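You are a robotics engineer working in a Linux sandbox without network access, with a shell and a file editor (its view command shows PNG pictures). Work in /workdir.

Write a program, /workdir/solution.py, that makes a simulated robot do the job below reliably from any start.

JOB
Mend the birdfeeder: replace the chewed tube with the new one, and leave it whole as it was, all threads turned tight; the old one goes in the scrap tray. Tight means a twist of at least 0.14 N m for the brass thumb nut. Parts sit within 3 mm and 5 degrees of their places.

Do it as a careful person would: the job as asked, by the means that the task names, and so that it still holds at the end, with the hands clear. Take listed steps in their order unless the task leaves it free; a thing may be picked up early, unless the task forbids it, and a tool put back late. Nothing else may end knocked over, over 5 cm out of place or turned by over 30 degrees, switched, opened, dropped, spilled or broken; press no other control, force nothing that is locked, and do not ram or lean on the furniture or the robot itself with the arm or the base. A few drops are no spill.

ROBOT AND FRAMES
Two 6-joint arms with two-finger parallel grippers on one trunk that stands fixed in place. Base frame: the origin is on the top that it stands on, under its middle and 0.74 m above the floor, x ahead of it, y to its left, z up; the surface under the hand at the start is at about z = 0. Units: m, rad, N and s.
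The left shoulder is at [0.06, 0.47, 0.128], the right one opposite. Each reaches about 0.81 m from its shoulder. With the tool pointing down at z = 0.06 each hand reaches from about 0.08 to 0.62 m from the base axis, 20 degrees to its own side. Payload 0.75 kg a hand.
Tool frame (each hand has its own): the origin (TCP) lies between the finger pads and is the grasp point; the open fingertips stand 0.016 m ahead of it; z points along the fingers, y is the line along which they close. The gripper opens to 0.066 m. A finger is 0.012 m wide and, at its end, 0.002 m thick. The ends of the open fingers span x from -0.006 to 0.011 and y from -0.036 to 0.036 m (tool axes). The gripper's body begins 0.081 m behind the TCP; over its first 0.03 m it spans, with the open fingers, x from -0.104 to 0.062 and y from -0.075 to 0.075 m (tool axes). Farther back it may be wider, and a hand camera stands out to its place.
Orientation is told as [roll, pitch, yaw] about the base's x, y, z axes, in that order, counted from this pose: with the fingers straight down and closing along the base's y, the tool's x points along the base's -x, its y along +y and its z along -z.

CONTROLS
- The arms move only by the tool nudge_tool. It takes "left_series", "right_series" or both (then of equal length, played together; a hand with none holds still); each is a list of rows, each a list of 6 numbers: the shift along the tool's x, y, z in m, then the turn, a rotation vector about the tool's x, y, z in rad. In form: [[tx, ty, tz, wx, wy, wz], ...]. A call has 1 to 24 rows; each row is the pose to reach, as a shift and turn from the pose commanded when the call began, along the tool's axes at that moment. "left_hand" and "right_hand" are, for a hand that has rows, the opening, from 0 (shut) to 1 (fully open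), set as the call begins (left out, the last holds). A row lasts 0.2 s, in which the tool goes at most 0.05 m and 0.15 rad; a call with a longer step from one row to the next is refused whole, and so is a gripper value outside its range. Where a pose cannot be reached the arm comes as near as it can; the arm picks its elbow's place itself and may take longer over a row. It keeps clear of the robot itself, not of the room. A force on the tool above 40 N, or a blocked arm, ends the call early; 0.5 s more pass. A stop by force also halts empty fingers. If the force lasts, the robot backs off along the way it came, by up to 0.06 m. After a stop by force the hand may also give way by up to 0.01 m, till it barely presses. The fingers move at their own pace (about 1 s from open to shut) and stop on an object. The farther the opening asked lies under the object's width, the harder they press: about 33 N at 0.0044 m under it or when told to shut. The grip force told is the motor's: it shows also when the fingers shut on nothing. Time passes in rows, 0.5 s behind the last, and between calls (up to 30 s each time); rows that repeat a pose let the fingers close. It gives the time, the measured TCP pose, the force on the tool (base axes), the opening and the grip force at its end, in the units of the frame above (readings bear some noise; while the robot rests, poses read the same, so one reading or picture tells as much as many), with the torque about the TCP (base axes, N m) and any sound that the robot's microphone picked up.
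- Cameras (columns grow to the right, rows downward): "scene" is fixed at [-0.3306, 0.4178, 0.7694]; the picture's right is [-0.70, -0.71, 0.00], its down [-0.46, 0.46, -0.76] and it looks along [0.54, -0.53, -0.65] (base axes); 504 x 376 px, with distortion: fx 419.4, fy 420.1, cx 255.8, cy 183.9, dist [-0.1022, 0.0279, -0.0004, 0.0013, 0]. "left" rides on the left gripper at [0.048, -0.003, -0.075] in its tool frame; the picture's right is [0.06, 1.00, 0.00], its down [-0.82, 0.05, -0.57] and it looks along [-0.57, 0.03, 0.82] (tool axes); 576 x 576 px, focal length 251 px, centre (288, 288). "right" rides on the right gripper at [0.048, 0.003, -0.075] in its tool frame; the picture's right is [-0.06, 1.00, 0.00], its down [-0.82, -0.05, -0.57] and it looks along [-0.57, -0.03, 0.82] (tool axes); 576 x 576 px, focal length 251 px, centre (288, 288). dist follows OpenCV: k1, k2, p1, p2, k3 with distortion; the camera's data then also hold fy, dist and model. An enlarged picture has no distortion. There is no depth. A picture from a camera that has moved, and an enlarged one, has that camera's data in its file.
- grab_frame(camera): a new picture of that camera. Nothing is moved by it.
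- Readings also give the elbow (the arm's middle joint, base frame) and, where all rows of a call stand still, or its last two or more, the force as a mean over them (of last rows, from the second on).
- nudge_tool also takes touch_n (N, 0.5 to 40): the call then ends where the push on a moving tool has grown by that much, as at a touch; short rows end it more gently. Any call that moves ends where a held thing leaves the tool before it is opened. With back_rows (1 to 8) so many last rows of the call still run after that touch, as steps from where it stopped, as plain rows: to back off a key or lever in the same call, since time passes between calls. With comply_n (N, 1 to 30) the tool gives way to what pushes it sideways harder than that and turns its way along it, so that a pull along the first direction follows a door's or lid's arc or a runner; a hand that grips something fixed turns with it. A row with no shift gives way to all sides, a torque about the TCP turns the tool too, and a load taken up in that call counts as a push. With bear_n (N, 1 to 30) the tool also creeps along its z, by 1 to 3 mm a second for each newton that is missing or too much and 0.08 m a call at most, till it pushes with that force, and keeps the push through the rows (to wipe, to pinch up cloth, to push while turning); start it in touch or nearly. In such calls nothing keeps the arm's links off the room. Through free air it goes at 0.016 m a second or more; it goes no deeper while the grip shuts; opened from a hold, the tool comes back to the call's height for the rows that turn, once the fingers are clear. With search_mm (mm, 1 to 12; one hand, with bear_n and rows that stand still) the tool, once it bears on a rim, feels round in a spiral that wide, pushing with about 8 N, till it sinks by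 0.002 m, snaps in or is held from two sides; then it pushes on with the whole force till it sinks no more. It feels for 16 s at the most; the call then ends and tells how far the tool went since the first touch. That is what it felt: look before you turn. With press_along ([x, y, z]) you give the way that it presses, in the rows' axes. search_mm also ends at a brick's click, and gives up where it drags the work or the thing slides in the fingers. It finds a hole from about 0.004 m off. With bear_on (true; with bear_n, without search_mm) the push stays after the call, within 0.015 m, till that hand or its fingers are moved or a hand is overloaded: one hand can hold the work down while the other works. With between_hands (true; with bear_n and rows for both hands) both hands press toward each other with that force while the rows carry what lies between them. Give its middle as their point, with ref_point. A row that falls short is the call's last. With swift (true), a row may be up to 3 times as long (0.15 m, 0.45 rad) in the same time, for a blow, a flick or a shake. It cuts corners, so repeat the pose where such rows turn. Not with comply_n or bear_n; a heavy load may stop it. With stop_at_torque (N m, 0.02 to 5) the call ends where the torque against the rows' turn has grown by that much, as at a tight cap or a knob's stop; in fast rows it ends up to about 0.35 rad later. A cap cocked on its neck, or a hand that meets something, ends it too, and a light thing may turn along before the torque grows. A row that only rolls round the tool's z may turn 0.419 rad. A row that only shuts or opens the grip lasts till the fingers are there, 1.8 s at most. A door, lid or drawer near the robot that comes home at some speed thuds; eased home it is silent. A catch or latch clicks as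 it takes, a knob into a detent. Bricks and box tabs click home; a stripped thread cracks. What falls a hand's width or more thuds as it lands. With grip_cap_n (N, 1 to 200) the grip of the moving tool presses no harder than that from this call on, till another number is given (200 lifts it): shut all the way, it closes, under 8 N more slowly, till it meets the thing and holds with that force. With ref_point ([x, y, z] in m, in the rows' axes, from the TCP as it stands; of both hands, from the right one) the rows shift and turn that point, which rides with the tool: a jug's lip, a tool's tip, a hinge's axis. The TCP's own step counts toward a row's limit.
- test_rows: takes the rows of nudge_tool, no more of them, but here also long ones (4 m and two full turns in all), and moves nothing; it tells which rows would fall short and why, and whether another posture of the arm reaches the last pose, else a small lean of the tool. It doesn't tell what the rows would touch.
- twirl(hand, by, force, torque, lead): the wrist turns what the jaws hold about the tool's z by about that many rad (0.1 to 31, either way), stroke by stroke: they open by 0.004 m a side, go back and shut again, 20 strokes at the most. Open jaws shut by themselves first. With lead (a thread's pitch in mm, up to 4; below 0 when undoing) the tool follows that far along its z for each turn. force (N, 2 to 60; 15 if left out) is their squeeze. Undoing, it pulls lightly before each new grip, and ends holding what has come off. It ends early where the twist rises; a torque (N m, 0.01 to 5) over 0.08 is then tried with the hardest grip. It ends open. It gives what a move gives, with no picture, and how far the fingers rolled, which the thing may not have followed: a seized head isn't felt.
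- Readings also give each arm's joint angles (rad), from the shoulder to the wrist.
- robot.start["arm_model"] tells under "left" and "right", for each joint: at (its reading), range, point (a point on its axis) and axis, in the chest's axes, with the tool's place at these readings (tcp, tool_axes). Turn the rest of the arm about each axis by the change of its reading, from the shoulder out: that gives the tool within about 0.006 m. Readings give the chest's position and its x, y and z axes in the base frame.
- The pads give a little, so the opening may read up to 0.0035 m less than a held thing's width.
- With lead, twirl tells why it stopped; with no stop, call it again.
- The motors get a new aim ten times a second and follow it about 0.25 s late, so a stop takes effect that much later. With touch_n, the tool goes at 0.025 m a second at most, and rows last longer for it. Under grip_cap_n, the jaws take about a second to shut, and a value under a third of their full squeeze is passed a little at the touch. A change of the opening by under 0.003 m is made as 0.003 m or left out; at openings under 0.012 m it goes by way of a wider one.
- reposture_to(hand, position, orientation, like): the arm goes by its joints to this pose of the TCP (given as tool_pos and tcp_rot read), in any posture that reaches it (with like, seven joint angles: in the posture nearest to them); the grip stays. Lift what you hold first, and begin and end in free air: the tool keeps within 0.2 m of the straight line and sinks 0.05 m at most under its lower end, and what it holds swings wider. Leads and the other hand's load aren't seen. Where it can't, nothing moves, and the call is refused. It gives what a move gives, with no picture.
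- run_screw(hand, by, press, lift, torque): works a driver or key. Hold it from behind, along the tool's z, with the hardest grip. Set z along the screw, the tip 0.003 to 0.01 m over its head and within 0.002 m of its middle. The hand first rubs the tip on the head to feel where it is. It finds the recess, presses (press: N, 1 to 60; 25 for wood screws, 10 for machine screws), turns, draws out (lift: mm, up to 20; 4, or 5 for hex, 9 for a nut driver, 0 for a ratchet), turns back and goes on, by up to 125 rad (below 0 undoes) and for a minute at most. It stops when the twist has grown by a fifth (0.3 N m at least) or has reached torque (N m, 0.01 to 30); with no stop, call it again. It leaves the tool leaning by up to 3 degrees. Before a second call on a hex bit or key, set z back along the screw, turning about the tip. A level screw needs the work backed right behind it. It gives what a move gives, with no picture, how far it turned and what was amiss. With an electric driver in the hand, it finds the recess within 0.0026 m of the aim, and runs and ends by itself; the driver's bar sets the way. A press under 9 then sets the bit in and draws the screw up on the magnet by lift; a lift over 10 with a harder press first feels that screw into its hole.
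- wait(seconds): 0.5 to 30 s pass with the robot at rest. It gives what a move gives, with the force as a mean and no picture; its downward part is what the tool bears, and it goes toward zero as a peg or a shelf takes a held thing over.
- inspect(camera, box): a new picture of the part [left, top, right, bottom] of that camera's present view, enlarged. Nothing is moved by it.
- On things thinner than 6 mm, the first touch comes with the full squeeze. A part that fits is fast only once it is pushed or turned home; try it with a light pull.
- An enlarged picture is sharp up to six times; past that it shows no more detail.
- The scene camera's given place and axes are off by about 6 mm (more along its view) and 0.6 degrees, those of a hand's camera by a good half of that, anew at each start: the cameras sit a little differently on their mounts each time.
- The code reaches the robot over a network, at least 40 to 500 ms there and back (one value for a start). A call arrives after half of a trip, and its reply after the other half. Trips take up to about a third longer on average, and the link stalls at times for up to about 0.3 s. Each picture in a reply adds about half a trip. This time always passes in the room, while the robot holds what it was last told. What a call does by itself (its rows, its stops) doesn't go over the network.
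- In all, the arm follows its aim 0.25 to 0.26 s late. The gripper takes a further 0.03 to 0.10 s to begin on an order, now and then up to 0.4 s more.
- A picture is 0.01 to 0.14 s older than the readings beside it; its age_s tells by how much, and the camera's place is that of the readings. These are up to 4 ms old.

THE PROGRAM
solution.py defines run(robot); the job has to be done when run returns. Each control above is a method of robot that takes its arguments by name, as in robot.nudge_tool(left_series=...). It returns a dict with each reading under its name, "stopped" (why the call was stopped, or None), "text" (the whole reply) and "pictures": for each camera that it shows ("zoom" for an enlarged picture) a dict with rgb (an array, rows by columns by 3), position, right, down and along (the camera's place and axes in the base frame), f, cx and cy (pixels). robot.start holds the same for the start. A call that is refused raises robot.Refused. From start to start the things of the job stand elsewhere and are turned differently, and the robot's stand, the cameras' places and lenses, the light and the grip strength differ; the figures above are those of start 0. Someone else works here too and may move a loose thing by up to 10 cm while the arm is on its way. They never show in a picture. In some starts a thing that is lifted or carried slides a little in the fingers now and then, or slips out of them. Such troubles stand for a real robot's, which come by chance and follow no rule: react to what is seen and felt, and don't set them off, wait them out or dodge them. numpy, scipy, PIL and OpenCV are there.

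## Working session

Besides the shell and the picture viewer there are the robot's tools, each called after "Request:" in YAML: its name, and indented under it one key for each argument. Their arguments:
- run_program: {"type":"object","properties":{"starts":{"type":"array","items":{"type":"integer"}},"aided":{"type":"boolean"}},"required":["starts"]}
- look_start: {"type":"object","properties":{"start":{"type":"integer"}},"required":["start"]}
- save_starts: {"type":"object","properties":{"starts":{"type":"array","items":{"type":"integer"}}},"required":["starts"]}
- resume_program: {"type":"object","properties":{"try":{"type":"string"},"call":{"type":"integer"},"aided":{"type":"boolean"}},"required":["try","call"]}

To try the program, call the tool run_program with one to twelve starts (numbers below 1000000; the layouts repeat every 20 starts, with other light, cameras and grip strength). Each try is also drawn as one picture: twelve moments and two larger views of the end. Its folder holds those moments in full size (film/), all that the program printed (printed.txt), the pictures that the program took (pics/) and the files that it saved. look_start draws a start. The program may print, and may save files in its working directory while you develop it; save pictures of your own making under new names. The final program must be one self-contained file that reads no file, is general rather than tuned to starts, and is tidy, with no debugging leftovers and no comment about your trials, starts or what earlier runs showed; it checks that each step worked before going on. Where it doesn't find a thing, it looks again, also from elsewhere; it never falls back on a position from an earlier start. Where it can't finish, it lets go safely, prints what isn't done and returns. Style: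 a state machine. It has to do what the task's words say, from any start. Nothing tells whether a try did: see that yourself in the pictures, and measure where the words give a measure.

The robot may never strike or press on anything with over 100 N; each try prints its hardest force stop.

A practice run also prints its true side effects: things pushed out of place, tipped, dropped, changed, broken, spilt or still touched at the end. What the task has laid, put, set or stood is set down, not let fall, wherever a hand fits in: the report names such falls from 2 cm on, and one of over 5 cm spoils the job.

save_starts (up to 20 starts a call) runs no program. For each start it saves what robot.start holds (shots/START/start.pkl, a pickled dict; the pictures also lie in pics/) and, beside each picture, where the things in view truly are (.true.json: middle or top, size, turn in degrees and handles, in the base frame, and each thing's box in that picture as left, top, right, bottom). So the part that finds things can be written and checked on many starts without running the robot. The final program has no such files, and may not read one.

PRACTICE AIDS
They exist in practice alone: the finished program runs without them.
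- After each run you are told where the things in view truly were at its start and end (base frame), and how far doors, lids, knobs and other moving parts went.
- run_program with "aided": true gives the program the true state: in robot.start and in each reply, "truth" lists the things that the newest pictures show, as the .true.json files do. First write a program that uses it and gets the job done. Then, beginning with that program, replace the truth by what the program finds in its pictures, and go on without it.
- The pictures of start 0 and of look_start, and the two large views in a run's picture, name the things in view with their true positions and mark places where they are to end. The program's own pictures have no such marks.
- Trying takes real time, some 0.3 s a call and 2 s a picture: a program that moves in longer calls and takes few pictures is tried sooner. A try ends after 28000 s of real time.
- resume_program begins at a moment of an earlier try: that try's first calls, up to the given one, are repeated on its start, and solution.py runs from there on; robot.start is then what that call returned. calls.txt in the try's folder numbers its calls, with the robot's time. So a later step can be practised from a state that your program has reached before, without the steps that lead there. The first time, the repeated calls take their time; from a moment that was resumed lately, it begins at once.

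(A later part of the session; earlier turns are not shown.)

```bash
cd /workdir/dev; cat src/59_job.py; cat dbg.py; cat n.sh k.sh ed.py
```

```text
# ---------------------------------------------------------------- the job

State = enum.Enum("State", "SURVEY CALIBRATE CHOOSE SEARCH REACH GRASP UNSCREW LIFT CARRY LOWER RELEASE "
                           "SCREW_ON TIGHTEN INSPECT RECOVER GIVE_UP WITHDRAW END")

THREAD_LENGTH = 0.004
MOST_TROUBLES = 12


class Job:
    """The state machine. Each state is a method that checks its own work and gives the next state.

    The work is a series of errands, in each of which one arm brings one part to the table, the tray or the dish.
    """

    def __init__(self, robot):
        self.rig = Rig(robot)
        self.world, self.scout = self.rig.world, Scout(self.rig)
        self.planner = self.fitter = self.scrapper = None
        self.arm = self.thing = self.target = self.goal = self.hold = None
        self.perch_yaw, self.tight, self.lost, self.troubles = 0.0, False, None, 0

    def run(self):
        state = State.SURVEY
        while state is not State.END:
            DEBUG.state(self, state)
            try:
                state = getattr(self, state.name.lower())()
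            except (Trouble, self.rig.robot.Refused) as trouble:
                print(f"{state.name}: {trouble}")
                DEBUG.note("TROUBLE", trouble)
                state = self.after_trouble(state, trouble)
        print("Not done: " + "; ".join(self.undone()) if self.undone() else "The feeder is mended.")

    def after_trouble(self, state, trouble):
        self.troubles += 1
        self.lost = getattr(trouble, "thing", self.lost)
        if state in (State.GIVE_UP, State.WITHDRAW):
            return State(state.value + 1)
        if state is State.SEARCH or self.troubles > MOST_TROUBLES:
            return State.GIVE_UP
        return State.SURVEY if state in (State.SURVEY, State.CALIBRATE) else State.RECOVER

    def undone(self):
        places = {"old": "tray", "new": "dish", "roof": "dish", "nut": "dish"}
        return [f"the {NAMES[thing]} is not in its place" for thing, place in places.items()
                if self.world.holder.get(thing) != place] + ["the thumb nut is not tightened"] * (not self.tight)

    # -- what the states share

    def feeder(self):
        return ["dish"] + self.world.held_by("dish")

    def seat_error(self, thing):
        """How far a part is off the rod's axis, how far above its seat, and how much it leans."""
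        pose = inv(self.world.pose("dish")) @ self.world.pose(thing)
        return norm(pose[:2, 3]), pose[2, 3] - PARTS[thing].seat, lean(pose)

    def stand_by(self, arm, distance=0.22, height=0.19, tilt=0.5):
        """Bring a hand to where it sees the feeder from its own side."""
        dish = self.world.pose("dish")[:3, 3]
        goal = arm.over(dish + distance * unit((arm.chain.shoulder - dish) * (1, 1, 0)) + UP * height, tilt=tilt)
        if norm(goal - arm.pose) > 0.05 or norm((goal - arm.pose)[:3, 3]) > 0.015:
            arm.travel(goal, CRUISE, gap=WIDE_OPEN)

    def mid_roll(self):
        """The fitter's roll over the feeder about which half turns keep the hand off the trunk."""
        dish = self.world.pose("dish")[:3, 3]
        return np.clip(wrapped(self.fitter.facing(dish) - heading(dish)), -1.1, 1.1)

    def watch(self):
        """Look at the errand's part, at the feeder with both hands. Either may have shifted since the last look."""
        world, thing = self.world, self.thing
        at_feeder = self.seat_error(thing)[0] < 0.05
        others = [other for other in self.feeder() if other != thing and at_feeder]
        hands = sorted(HANDS, key=lambda hand: hand != self.arm.hand)[:1 + at_feeder]
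        for slack in (1, 4):
            if at_feeder:
                world.loosen("dish", slack * spread(2, 0))
            world.loosen(thing, slack * {None: spread(2, 0), "dish": spread(0.2, 0.4, 0.2), "tray": spread(2, 0)}
                         .get(world.holder[thing], spread(1, 1, 1.5, thing in TUBES)))
            seen = {name for hand in hands for name in self.scout.look(hand, [thing] + others)}
            if thing in seen and (len(seen) > 1 or not at_feeder):
                return
        raise Missing("dish" if thing in seen or (at_feeder and not seen) else thing)

    def goals(self):
        """The poses at which the errand's part may end."""
        if self.target is None:
            return [frame(self.planner.parking(self.arm, self.thing)) @ spin for spin in YAWS]
        height = PARTS[self.thing].seat if self.target == "dish" else 0.004
        place = apply(self.world.pose(self.target), UP * height)
        if self.thing == "new":
            return [upright(place, place[2], self.perch_yaw + half_turn) for half_turn in (0, np.pi)]
        return [frame(place) @ spin for spin in YAWS]

    def hand_goal(self, height):
        """The hand's pose that holds the part so far above its goal."""
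        grasp = inv(self.world.pose(self.thing)) @ self.arm.pose
        return raised(self.world.pose(self.target) @ self.goal @ grasp, height)

    def close_fingers(self):
        width = self.arm.grip(0)
        if abs(width - PARTS[self.thing].width) > (0.0022 if self.thing == "nut" else 0.004):
            raise Trouble(f"the fingers closed to {width / MM:.1f} mm instead of on the {NAMES[self.thing]}")

    def press(self, depth):
        self.arm.move(raised(self.arm.pose, -depth), step=0.004, bear=True)

    def grip_nut(self, way):
        """Take the nut on the rod afresh, with room in the wrist for half a turn that way."""
        arm, part, roll = self.arm, PARTS["nut"], self.mid_roll() - way * np.pi / 2
        arm.grip(part.opening)
        if self.world.holder["nut"] != "dish":
            self.hand_over("dish")
        arm.roll(roll - arm.rolled)
        self.watch()
        arm.settle(arm.over(apply(self.world.pose("nut"), UP * (part.height + part.pinch[2])), roll), 0.0013)
        self.close_fingers()

    def hand_over(self, holder):
        """Count the errand's part as standing on that holder from now on."""
        pose = self.world.pose(self.thing)
        level = upright(pose[:2, 3], pose[2, 3] if holder else 0, heading(pose[:, 0]))
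        self.world.put(self.thing, level, spread(1.5, 1, holder == "dish", 3 * (self.thing in TUBES)), holder)

    # -- the states

    def survey(self):
        """Find the feeder, the tray and the new tube, and map the bare table."""
        world, pictures = self.world, []
        world.put("dish", np.eye(4), spread(0, 0))
        for thing, deviations in (("old", spread(1, 0.2)), ("roof", spread(0.5, 0.3, 0.1)),
                                  ("nut", spread(0.3, 0.3, 0.1))):
            world.put(thing, frame(UP * PARTS[thing].seat), deviations, "dish")
        self.scout.go_to(LOOKOUTS[1])
        for hand, arm in self.rig.arms.items():
            world.see(self.rig.picture(hand, arm.pose[:3, 3], 0.05), [hand])
        pictures += [self.rig.picture(camera) for camera in CAMERAS]
        self.scout.go_to(LOOKOUTS[0])
        self.scout.find("dish")
        for camera in CAMERAS:
            pictures.append(self.rig.picture(camera))
            for score, pose, picture in self.scout.sightings(pictures[-1:], "dish", world.pose("dish")[:2, 3], 0.12)[:1]:
                if score > LEAST_SCORE["dish"]:
                    world.glimpse(picture, "dish", pose)
                    self.scout.look(camera, self.feeder())
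        self.scout.find("tray")
        self.scout.find("new")
        self.scrapper, self.fitter = sorted(
            self.rig.arms.values(), key=lambda arm: norm(arm.chain.shoulder - world.pose("tray")[:3, 3]))
        self.planner = Planner(world, Table(world, pictures))
        return State.CALIBRATE

    def calibrate(self):
        """See the feeder from several poses of both hands, which tells where the hands truly are."""
        seen = []
        for arm in (self.scrapper, self.fitter):
            for view in ((0.12, 0.25, 0.0), (0.22, 0.19, 0.5)):
                self.stand_by(arm, *view)
                seen += self.scout.look(arm.hand, self.feeder())
        self.world.find_perches([self.scout.close_up(hand, "old") for hand in HANDS], "old")
        for swing in (1.4, 0, -1.4):
            goal = self.fitter.over(apply(self.world.pose("dish"), UP * CRUISE), self.mid_roll() - swing)
            self.fitter.travel(goal, CRUISE)
            seen += self.scout.look(self.fitter.hand, ["roof", "nut", "dish"])
        if seen.count("nut") < 5:
            raise Missing("dish")
        return State.CHOOSE

    def choose(self):
        """Choose the next errand from where the parts are."""
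        on_dish = self.world.held_by("dish")
        if self.world.holder["old"] != "tray":
            errands = [(thing, None) for thing in ("nut", "roof") if thing in on_dish] + [("old", "tray")]
        else:
            errands = [(thing, "dish") for thing in ("new", "roof", "nut") if thing not in on_dish]
        if not errands:
            return State.INSPECT
        self.thing, self.target = errands[0]
        self.arm = self.scrapper if self.thing == "old" else self.fitter
        return State.REACH

    def search(self):
        self.scout.find(self.lost)
        self.lost = None
        return State.CARRY if self.world.held_by(self.arm.hand) else State.CHOOSE

    def reach(self):
        """Bring the open hand over the part and see that it is still there."""
        world, arm, thing = self.world, self.arm, self.thing
        self.stand_by(self.fitter if arm is self.scrapper else self.scrapper)
        if thing == "nut" and world.holder["nut"] == "dish":
            arm.travel(arm.over(apply(world.pose("nut"), UP * 0.06), self.mid_roll() + np.pi / 2), CRUISE)
            return State.SCREW_ON if self.target == "dish" else State.UNSCREW
        self.hold = self.planner.grasp(arm, thing, self.goals(), (0,) if thing == "nut" else (0, 10, 20, 30, 40))
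        arm.travel(raised(world.pose(thing) @ self.hold, 0.09), CRUISE, gap=WIDE_OPEN)
        self.watch()
        arm.move(raised(world.pose(thing) @ self.hold, 0.04), gap=PARTS[thing].opening)
        self.watch()
        return State.GRASP

    def grasp(self):
        world, arm, thing = self.world, self.arm, self.thing
        arm.settle(raised(world.pose(thing) @ self.hold, 0.036), 0.002)
        arm.move(world.pose(thing) @ self.hold, step=0.006)
        self.watch()
        arm.settle(world.pose(thing) @ self.hold, 0.0025 if thing in TUBES else 0.0012)
        if thing == "old" and world.holder[thing] == "dish":
            self.perch_yaw = heading(world.pose(thing)[:, 0])
        self.close_fingers()
        return State.LIFT

    def unscrew(self):
        """Undo the nut by half turns, bearing on it so that the feeder stays put, till it has stopped rising."""
        spare = 3
        for _ in range(24):
            self.grip_nut(-1)
            risen = self.seat_error("nut")[1]
            DEBUG.note("   risen", risen * 1e3, DEBUG.true("nut"), DEBUG.true("dish"))
            slow = 0.5 * (risen < 0.0007)
            self.press(0.009 if slow else 0.003)
            if slow:
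                self.arm.roll(-slow, 0.1)
            self.arm.roll(slow - np.pi)
            self.arm.ease()
            spare -= risen > THREAD_LENGTH - 0.0008
            if not spare:
                return State.LIFT
        raise Trouble("the thumb nut does not come undone")

    def lift(self):
        """Draw the part straight up and see that it came."""
        world, arm, thing = self.world, self.arm, self.thing
        world.put(thing, world.pose(thing), spread(1.5, 1, 2, 2 * (thing in TUBES)), arm.hand)
        arm.move(raised(arm.pose, OVER_THE_ROD - world.pose(thing)[2, 3]), step=0.012)
        self.watch()
        return State.CARRY

    def carry(self):
        """Bring the part over its goal."""
        world, arm, thing = self.world, self.arm, self.thing
        roll = self.mid_roll() - np.pi / 2 if (thing, self.target) == ("nut", "dish") else 0
        effort, goal = self.planner.placing(arm, thing, inv(world.pose(thing)) @ arm.pose, self.goals(), roll)
        self.goal = inv(world.pose(self.target)) @ goal
        over = self.hand_goal(OVER_THE_ROD - goal[2, 3])
        arm.travel(over, over[2, 3])
        self.watch()
        return State.LOWER

    def lower(self):
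        """Line the part up, set it down and see that it went all the way."""
        world, arm, thing, part = self.world, self.arm, self.thing, PARTS[self.thing]
        if self.target != "dish":
            arm.move(self.hand_goal(0.02))
            self.watch()
            arm.move(self.hand_goal(-0.004), step=0.004, bear=True)
            return State.RELEASE
        hover = part.entry - part.seat + 0.004
        if thing == "new":
            arm.move(self.hand_goal(hover + 0.015), step=0.02)
            self.watch()
        for _ in range(3):
            if not arm.settle(self.hand_goal(hover), part.tolerance, (inv(arm.pose) @ world.pose(thing))[:3, 3]):
                break
            self.watch()
        rest = THREAD_LENGTH * (thing == "nut")
        arm.move(self.hand_goal(rest - 0.003), step=0.002 if thing == "nut" else 0.004, bear=True)
        self.watch()
        aside, above, _ = self.seat_error(thing)
        DEBUG.say("   seat", aside * 1e3, above * 1e3, _ / DEG, DEBUG.true(thing))
        if aside > 0.0028 or above > rest + (0.001 if thing == "nut" else 0.002):
            raise Trouble(f"the {NAMES[thing]} did not go into its place")
        if thing != "nut":
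            return State.RELEASE
        grasp = inv(world.pose("nut")) @ arm.pose
        arm.move(*(raised(world.pose("nut"), -0.003) @ inv(spin) @ grasp for spin in YAWS[:9:4]), bear=True)
        arm.ease()
        return State.SCREW_ON

    def release(self):
        """Let go, rise and see that the part stands."""
        self.arm.ease()
        self.arm.grip(PARTS[self.thing].opening)
        self.hand_over(self.target)
        self.arm.move(raised(self.arm.pose, 0.05), step=0.012)
        self.watch()
        return State.CHOOSE

    def screw_on(self):
        """Run the nut down by half turns till it meets the roof."""
        for stroke in range(16):
            self.grip_nut(1)
            above = self.seat_error("nut")[1]
            DEBUG.note("   above", above * 1e3, DEBUG.true("nut"), DEBUG.true("dish"))
            if stroke > 4 and above > THREAD_LENGTH - 0.001:
                break
            near = above < 0.0012
            self.press(0.007 if near else 0.003)
            met = self.arm.roll(np.pi, 0.135 if near else 0.3, stop_at_torque=0.08)
            self.arm.ease()
            if met and near:
                return State.TIGHTEN
        raise Trouble("the thumb nut does not run down its thread")

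    def tighten(self):
        """Turn the nut on in small steps till the twist is well above what counts as tight."""
        self.grip_nut(1)
        self.press(0.01)
        twists = []
        while len(twists) < 30 and not self.tight:
            self.arm.roll(0.06)
            twists.append(self.rig.readings[f"{self.arm.hand}_ft_torque"][2])
            self.tight = len(twists) > 1 and min(twists[-2:]) > 0.27
        DEBUG.say("   twists", twists)
        self.arm.ease()
        self.arm.grip(PARTS["nut"].opening)
        self.arm.move(raised(self.arm.pose, 0.05), step=0.012)
        return State.INSPECT

    def inspect(self):
        """See from both sides that the feeder is whole."""
        for arm in self.rig.arms.values():
            self.stand_by(arm)
        self.world.loosen("dish", spread(2, 0))
        for thing in self.world.held_by("dish"):
            self.world.loosen(thing, spread(0.5, 0.5, 0.5))
        for hand in HANDS:
            self.scout.look(hand, self.feeder())
        DEBUG.say("   final", *(np.array(self.seat_error(t)) * (1e3, 1e3, 1 / DEG) for t in ("new", "roof", "nut")))
        return State.WITHDRAW

    def recover(self):
        """Back off from a step that went wrong, and take the errand up again."""
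        world, arm = self.world, self.arm
        if world.held_by(arm.hand) and self.lost != self.thing and arm.gap > PARTS[self.thing].width / 2:
            arm.move(raised(arm.pose, max(OVER_THE_ROD - world.pose(self.thing)[2, 3], 0)), step=0.012)
            return State.SEARCH if self.lost else State.CARRY
        if world.held_by(arm.hand):
            self.lost = self.thing
            self.hand_over(None)
        arm.grip(max(arm.gap, PARTS[self.thing].opening))
        arm.move(raised(arm.pose, max(CRUISE - arm.pose[2, 3], 0)))
        return State.SEARCH if self.lost else State.CHOOSE

    def give_up(self):
        return State.WITHDRAW

    def withdraw(self):
        self.scout.go_to(LOOKOUTS[1])
        return State.END


def run(robot):
    DEBUG.begin(robot)
    Job(robot).run()


import pickle
np.set_printoptions(precision=4, suppress=True, linewidth=220)
_NAMES={'new':'new tube','old':'chewed tube','roof':'feeder roof','nut':'brass thumb nut','dish':'feeder dish','tray':'scrap tray'}
class _Debug:
    def __init__(s): s.ims=[]; s.tags=[]; s.save=False; s.n=0; s.verbose=False; s.tag=''; s.truth={}; s.calls=0; s.lines=[]; s.log=[]; s.t=0
    def note(s,*a):
        s.lines.append(' '.join(str(np.round(x,1)) if isinstance(x,np.ndarray) else f'{x:.3f}' if isinstance(x,float) else str(x) for x in a))
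        if s.save: open('notes.txt','a').write(s.lines[-1]+'\n')
        elif s.verbose: print(s.lines[-1])
    def say(s,*a):
        s.note(*a)
        if not s.verbose: print(s.lines[-1])
    def begin(s,robot):
        s.save=True
        for t in robot.start.get('truth') or []: s.truth[t['name']]=t
    def state(s,job,state):
        s.tag=f'{state.name} {job.thing}'; w=job.world; e=''
        if job.thing:
            P=w.pose(job.thing); e=f"est {np.round(apply(P,UP*SIZES[job.thing][1]/2)*1e3,1)} y{heading(P[:,0])/DEG:.0f} t{lean(P)/DEG:.1f} dish {np.round(w.pose('dish')[:2,3]*1e3,1)} {s.true(job.thing)} {s.true('dish')}"
        s.note('==',s.tag,f'>{job.target} c{s.calls} t{s.t:.0f}',e)
        pickle.dump(dict(call=s.calls,state=state.name,world={k:v for k,v in vars(w).items() if k!='chains'},room=job.planner and job.planner.table.room.astype(np.float16),
            job={k:(v.hand if isinstance(v,Arm) else v) for k,v in vars(job).items() if k not in('rig','world','scout','planner')}),open('states.pkl','ab'))
    def true(s,n):
        t=s.truth.get(_NAMES[n])
        return f"{n}:{[round(v*1e3) for v in t['centre']]} y{t.get('yaw')} t{t.get('tilt')}" if t else n+':?'
    def called(s,rig,control,arguments,reply):
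        s.calls+=1; s.t=reply.get('time_s',s.t)
        for t in reply.get('truth') or []: s.truth[t['name']]=t
        if 'camera' in arguments:
            pic=dict(list(reply['pictures'].values())[0]); pic['jpg']=cv2.imencode('.jpg',pic.pop('rgb'),[1,97,cv2.IMWRITE_JPEG_SAMPLING_FACTOR,cv2.IMWRITE_JPEG_SAMPLING_FACTOR_444])[1]
            w=rig.world
            if s.save: pickle.dump(dict(call=s.calls,tag=s.tag,cam=arguments['camera'],pic=pic,truth=reply.get('truth'),world={k:v for k,v in vars(w).items() if k!='chains'}),open('log.pkl','ab'))
            s.note(f'#{s.calls}',control,arguments)
            return
        for h in HANDS:
            if arguments.get('hand')==h or h+'_series' in arguments:
                s.note(f'#{s.calls} t{s.t}',control,h,{k:(len(v) if 'series' in k else round(v,3) if isinstance(v,float) else v) for k,v in arguments.items()},'p',rig.world.pose(h)[:3,3]*1e3,'roll',float(rig.world.joints[h][5]),'F',reply[h+'_force'],'T',reply[h+'_ft_torque'],'gap',f"{reply[h+'_finger_gap']*1e3:.1f}",reply[h+'_gripper_force'],'STOP '+str(reply['stopped']) if reply['stopped'] else '')
        extra=[l for l in reply['text'].split('\n') if not l.startswith(('left_','right_','left joints allow','right joints allow','time_s','chest'))]
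        if extra: s.note('      text:',' | '.join(extra)[:600])
    def matched(s,picture,edges,chosen,found,shares):
        im=np.clip(255*(picture.rgb/255)**.8,0,255).astype(np.uint8).copy()
        px=np.concatenate([e['pixels'] for e in edges])
        for p,f in zip(px,found): cv2.circle(im,(int(round(p[0]*8)),int(round(p[1]*8))),12,(0,255,255) if f else (255,0,255),-1,cv2.LINE_AA,3)
        tag=f"{s.n} #{s.calls} {s.tag} "+' '.join(f'{k}:{v:.2f}' for k,v in shares.items())
        s.note('   match',picture.camera,tag)
        if s.save:
            cv2.putText(im,tag,(4,16),0,.6,(255,255,0)); cv2.imwrite(f'fit{s.n:03d}.jpg',im[...,::-1])
        else: s.ims.append(im); s.tags.append(tag)
        s.n+=1
DEBUG=_Debug()
#!/bin/bash
# n.sh run from to [width]
sed "s/nudge_tool //; s/'left_series'/n/; s/'right_series'/n/; s/'grip_cap_n': 200, //; s/'\(left\|right\)_hand'/g/; s/, /,/g; s/  */ /g; s/'//g" /workdir/runs/${1/_/_start}/notes.txt | awk -v a=$2 -v b=$3 '/^#[0-9]/{n=substr($1,2)+0} n>=a&&n<=b' | cut -c1-${4:-140}
#!/bin/bash
# k.sh run from to [width]: states, troubles, sightings
./n.sh $1 $2 $3 ${4:-170} | grep -E '^==|sighting|TROUBLE|text:' | sed 's/dish.*\] \(nut\|roof\|new\|old\):/\1:/; s/ dish:.*//'
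def sub(f,a,b,n=1):
    import glob
    f=glob.glob(f'/workdir/dev/src/{f}*')[0] if f[0].isdigit() else f
    s=open(f).read(); assert a in s,(f,a); open(f,'w').write(s.replace(a,b,n))
```

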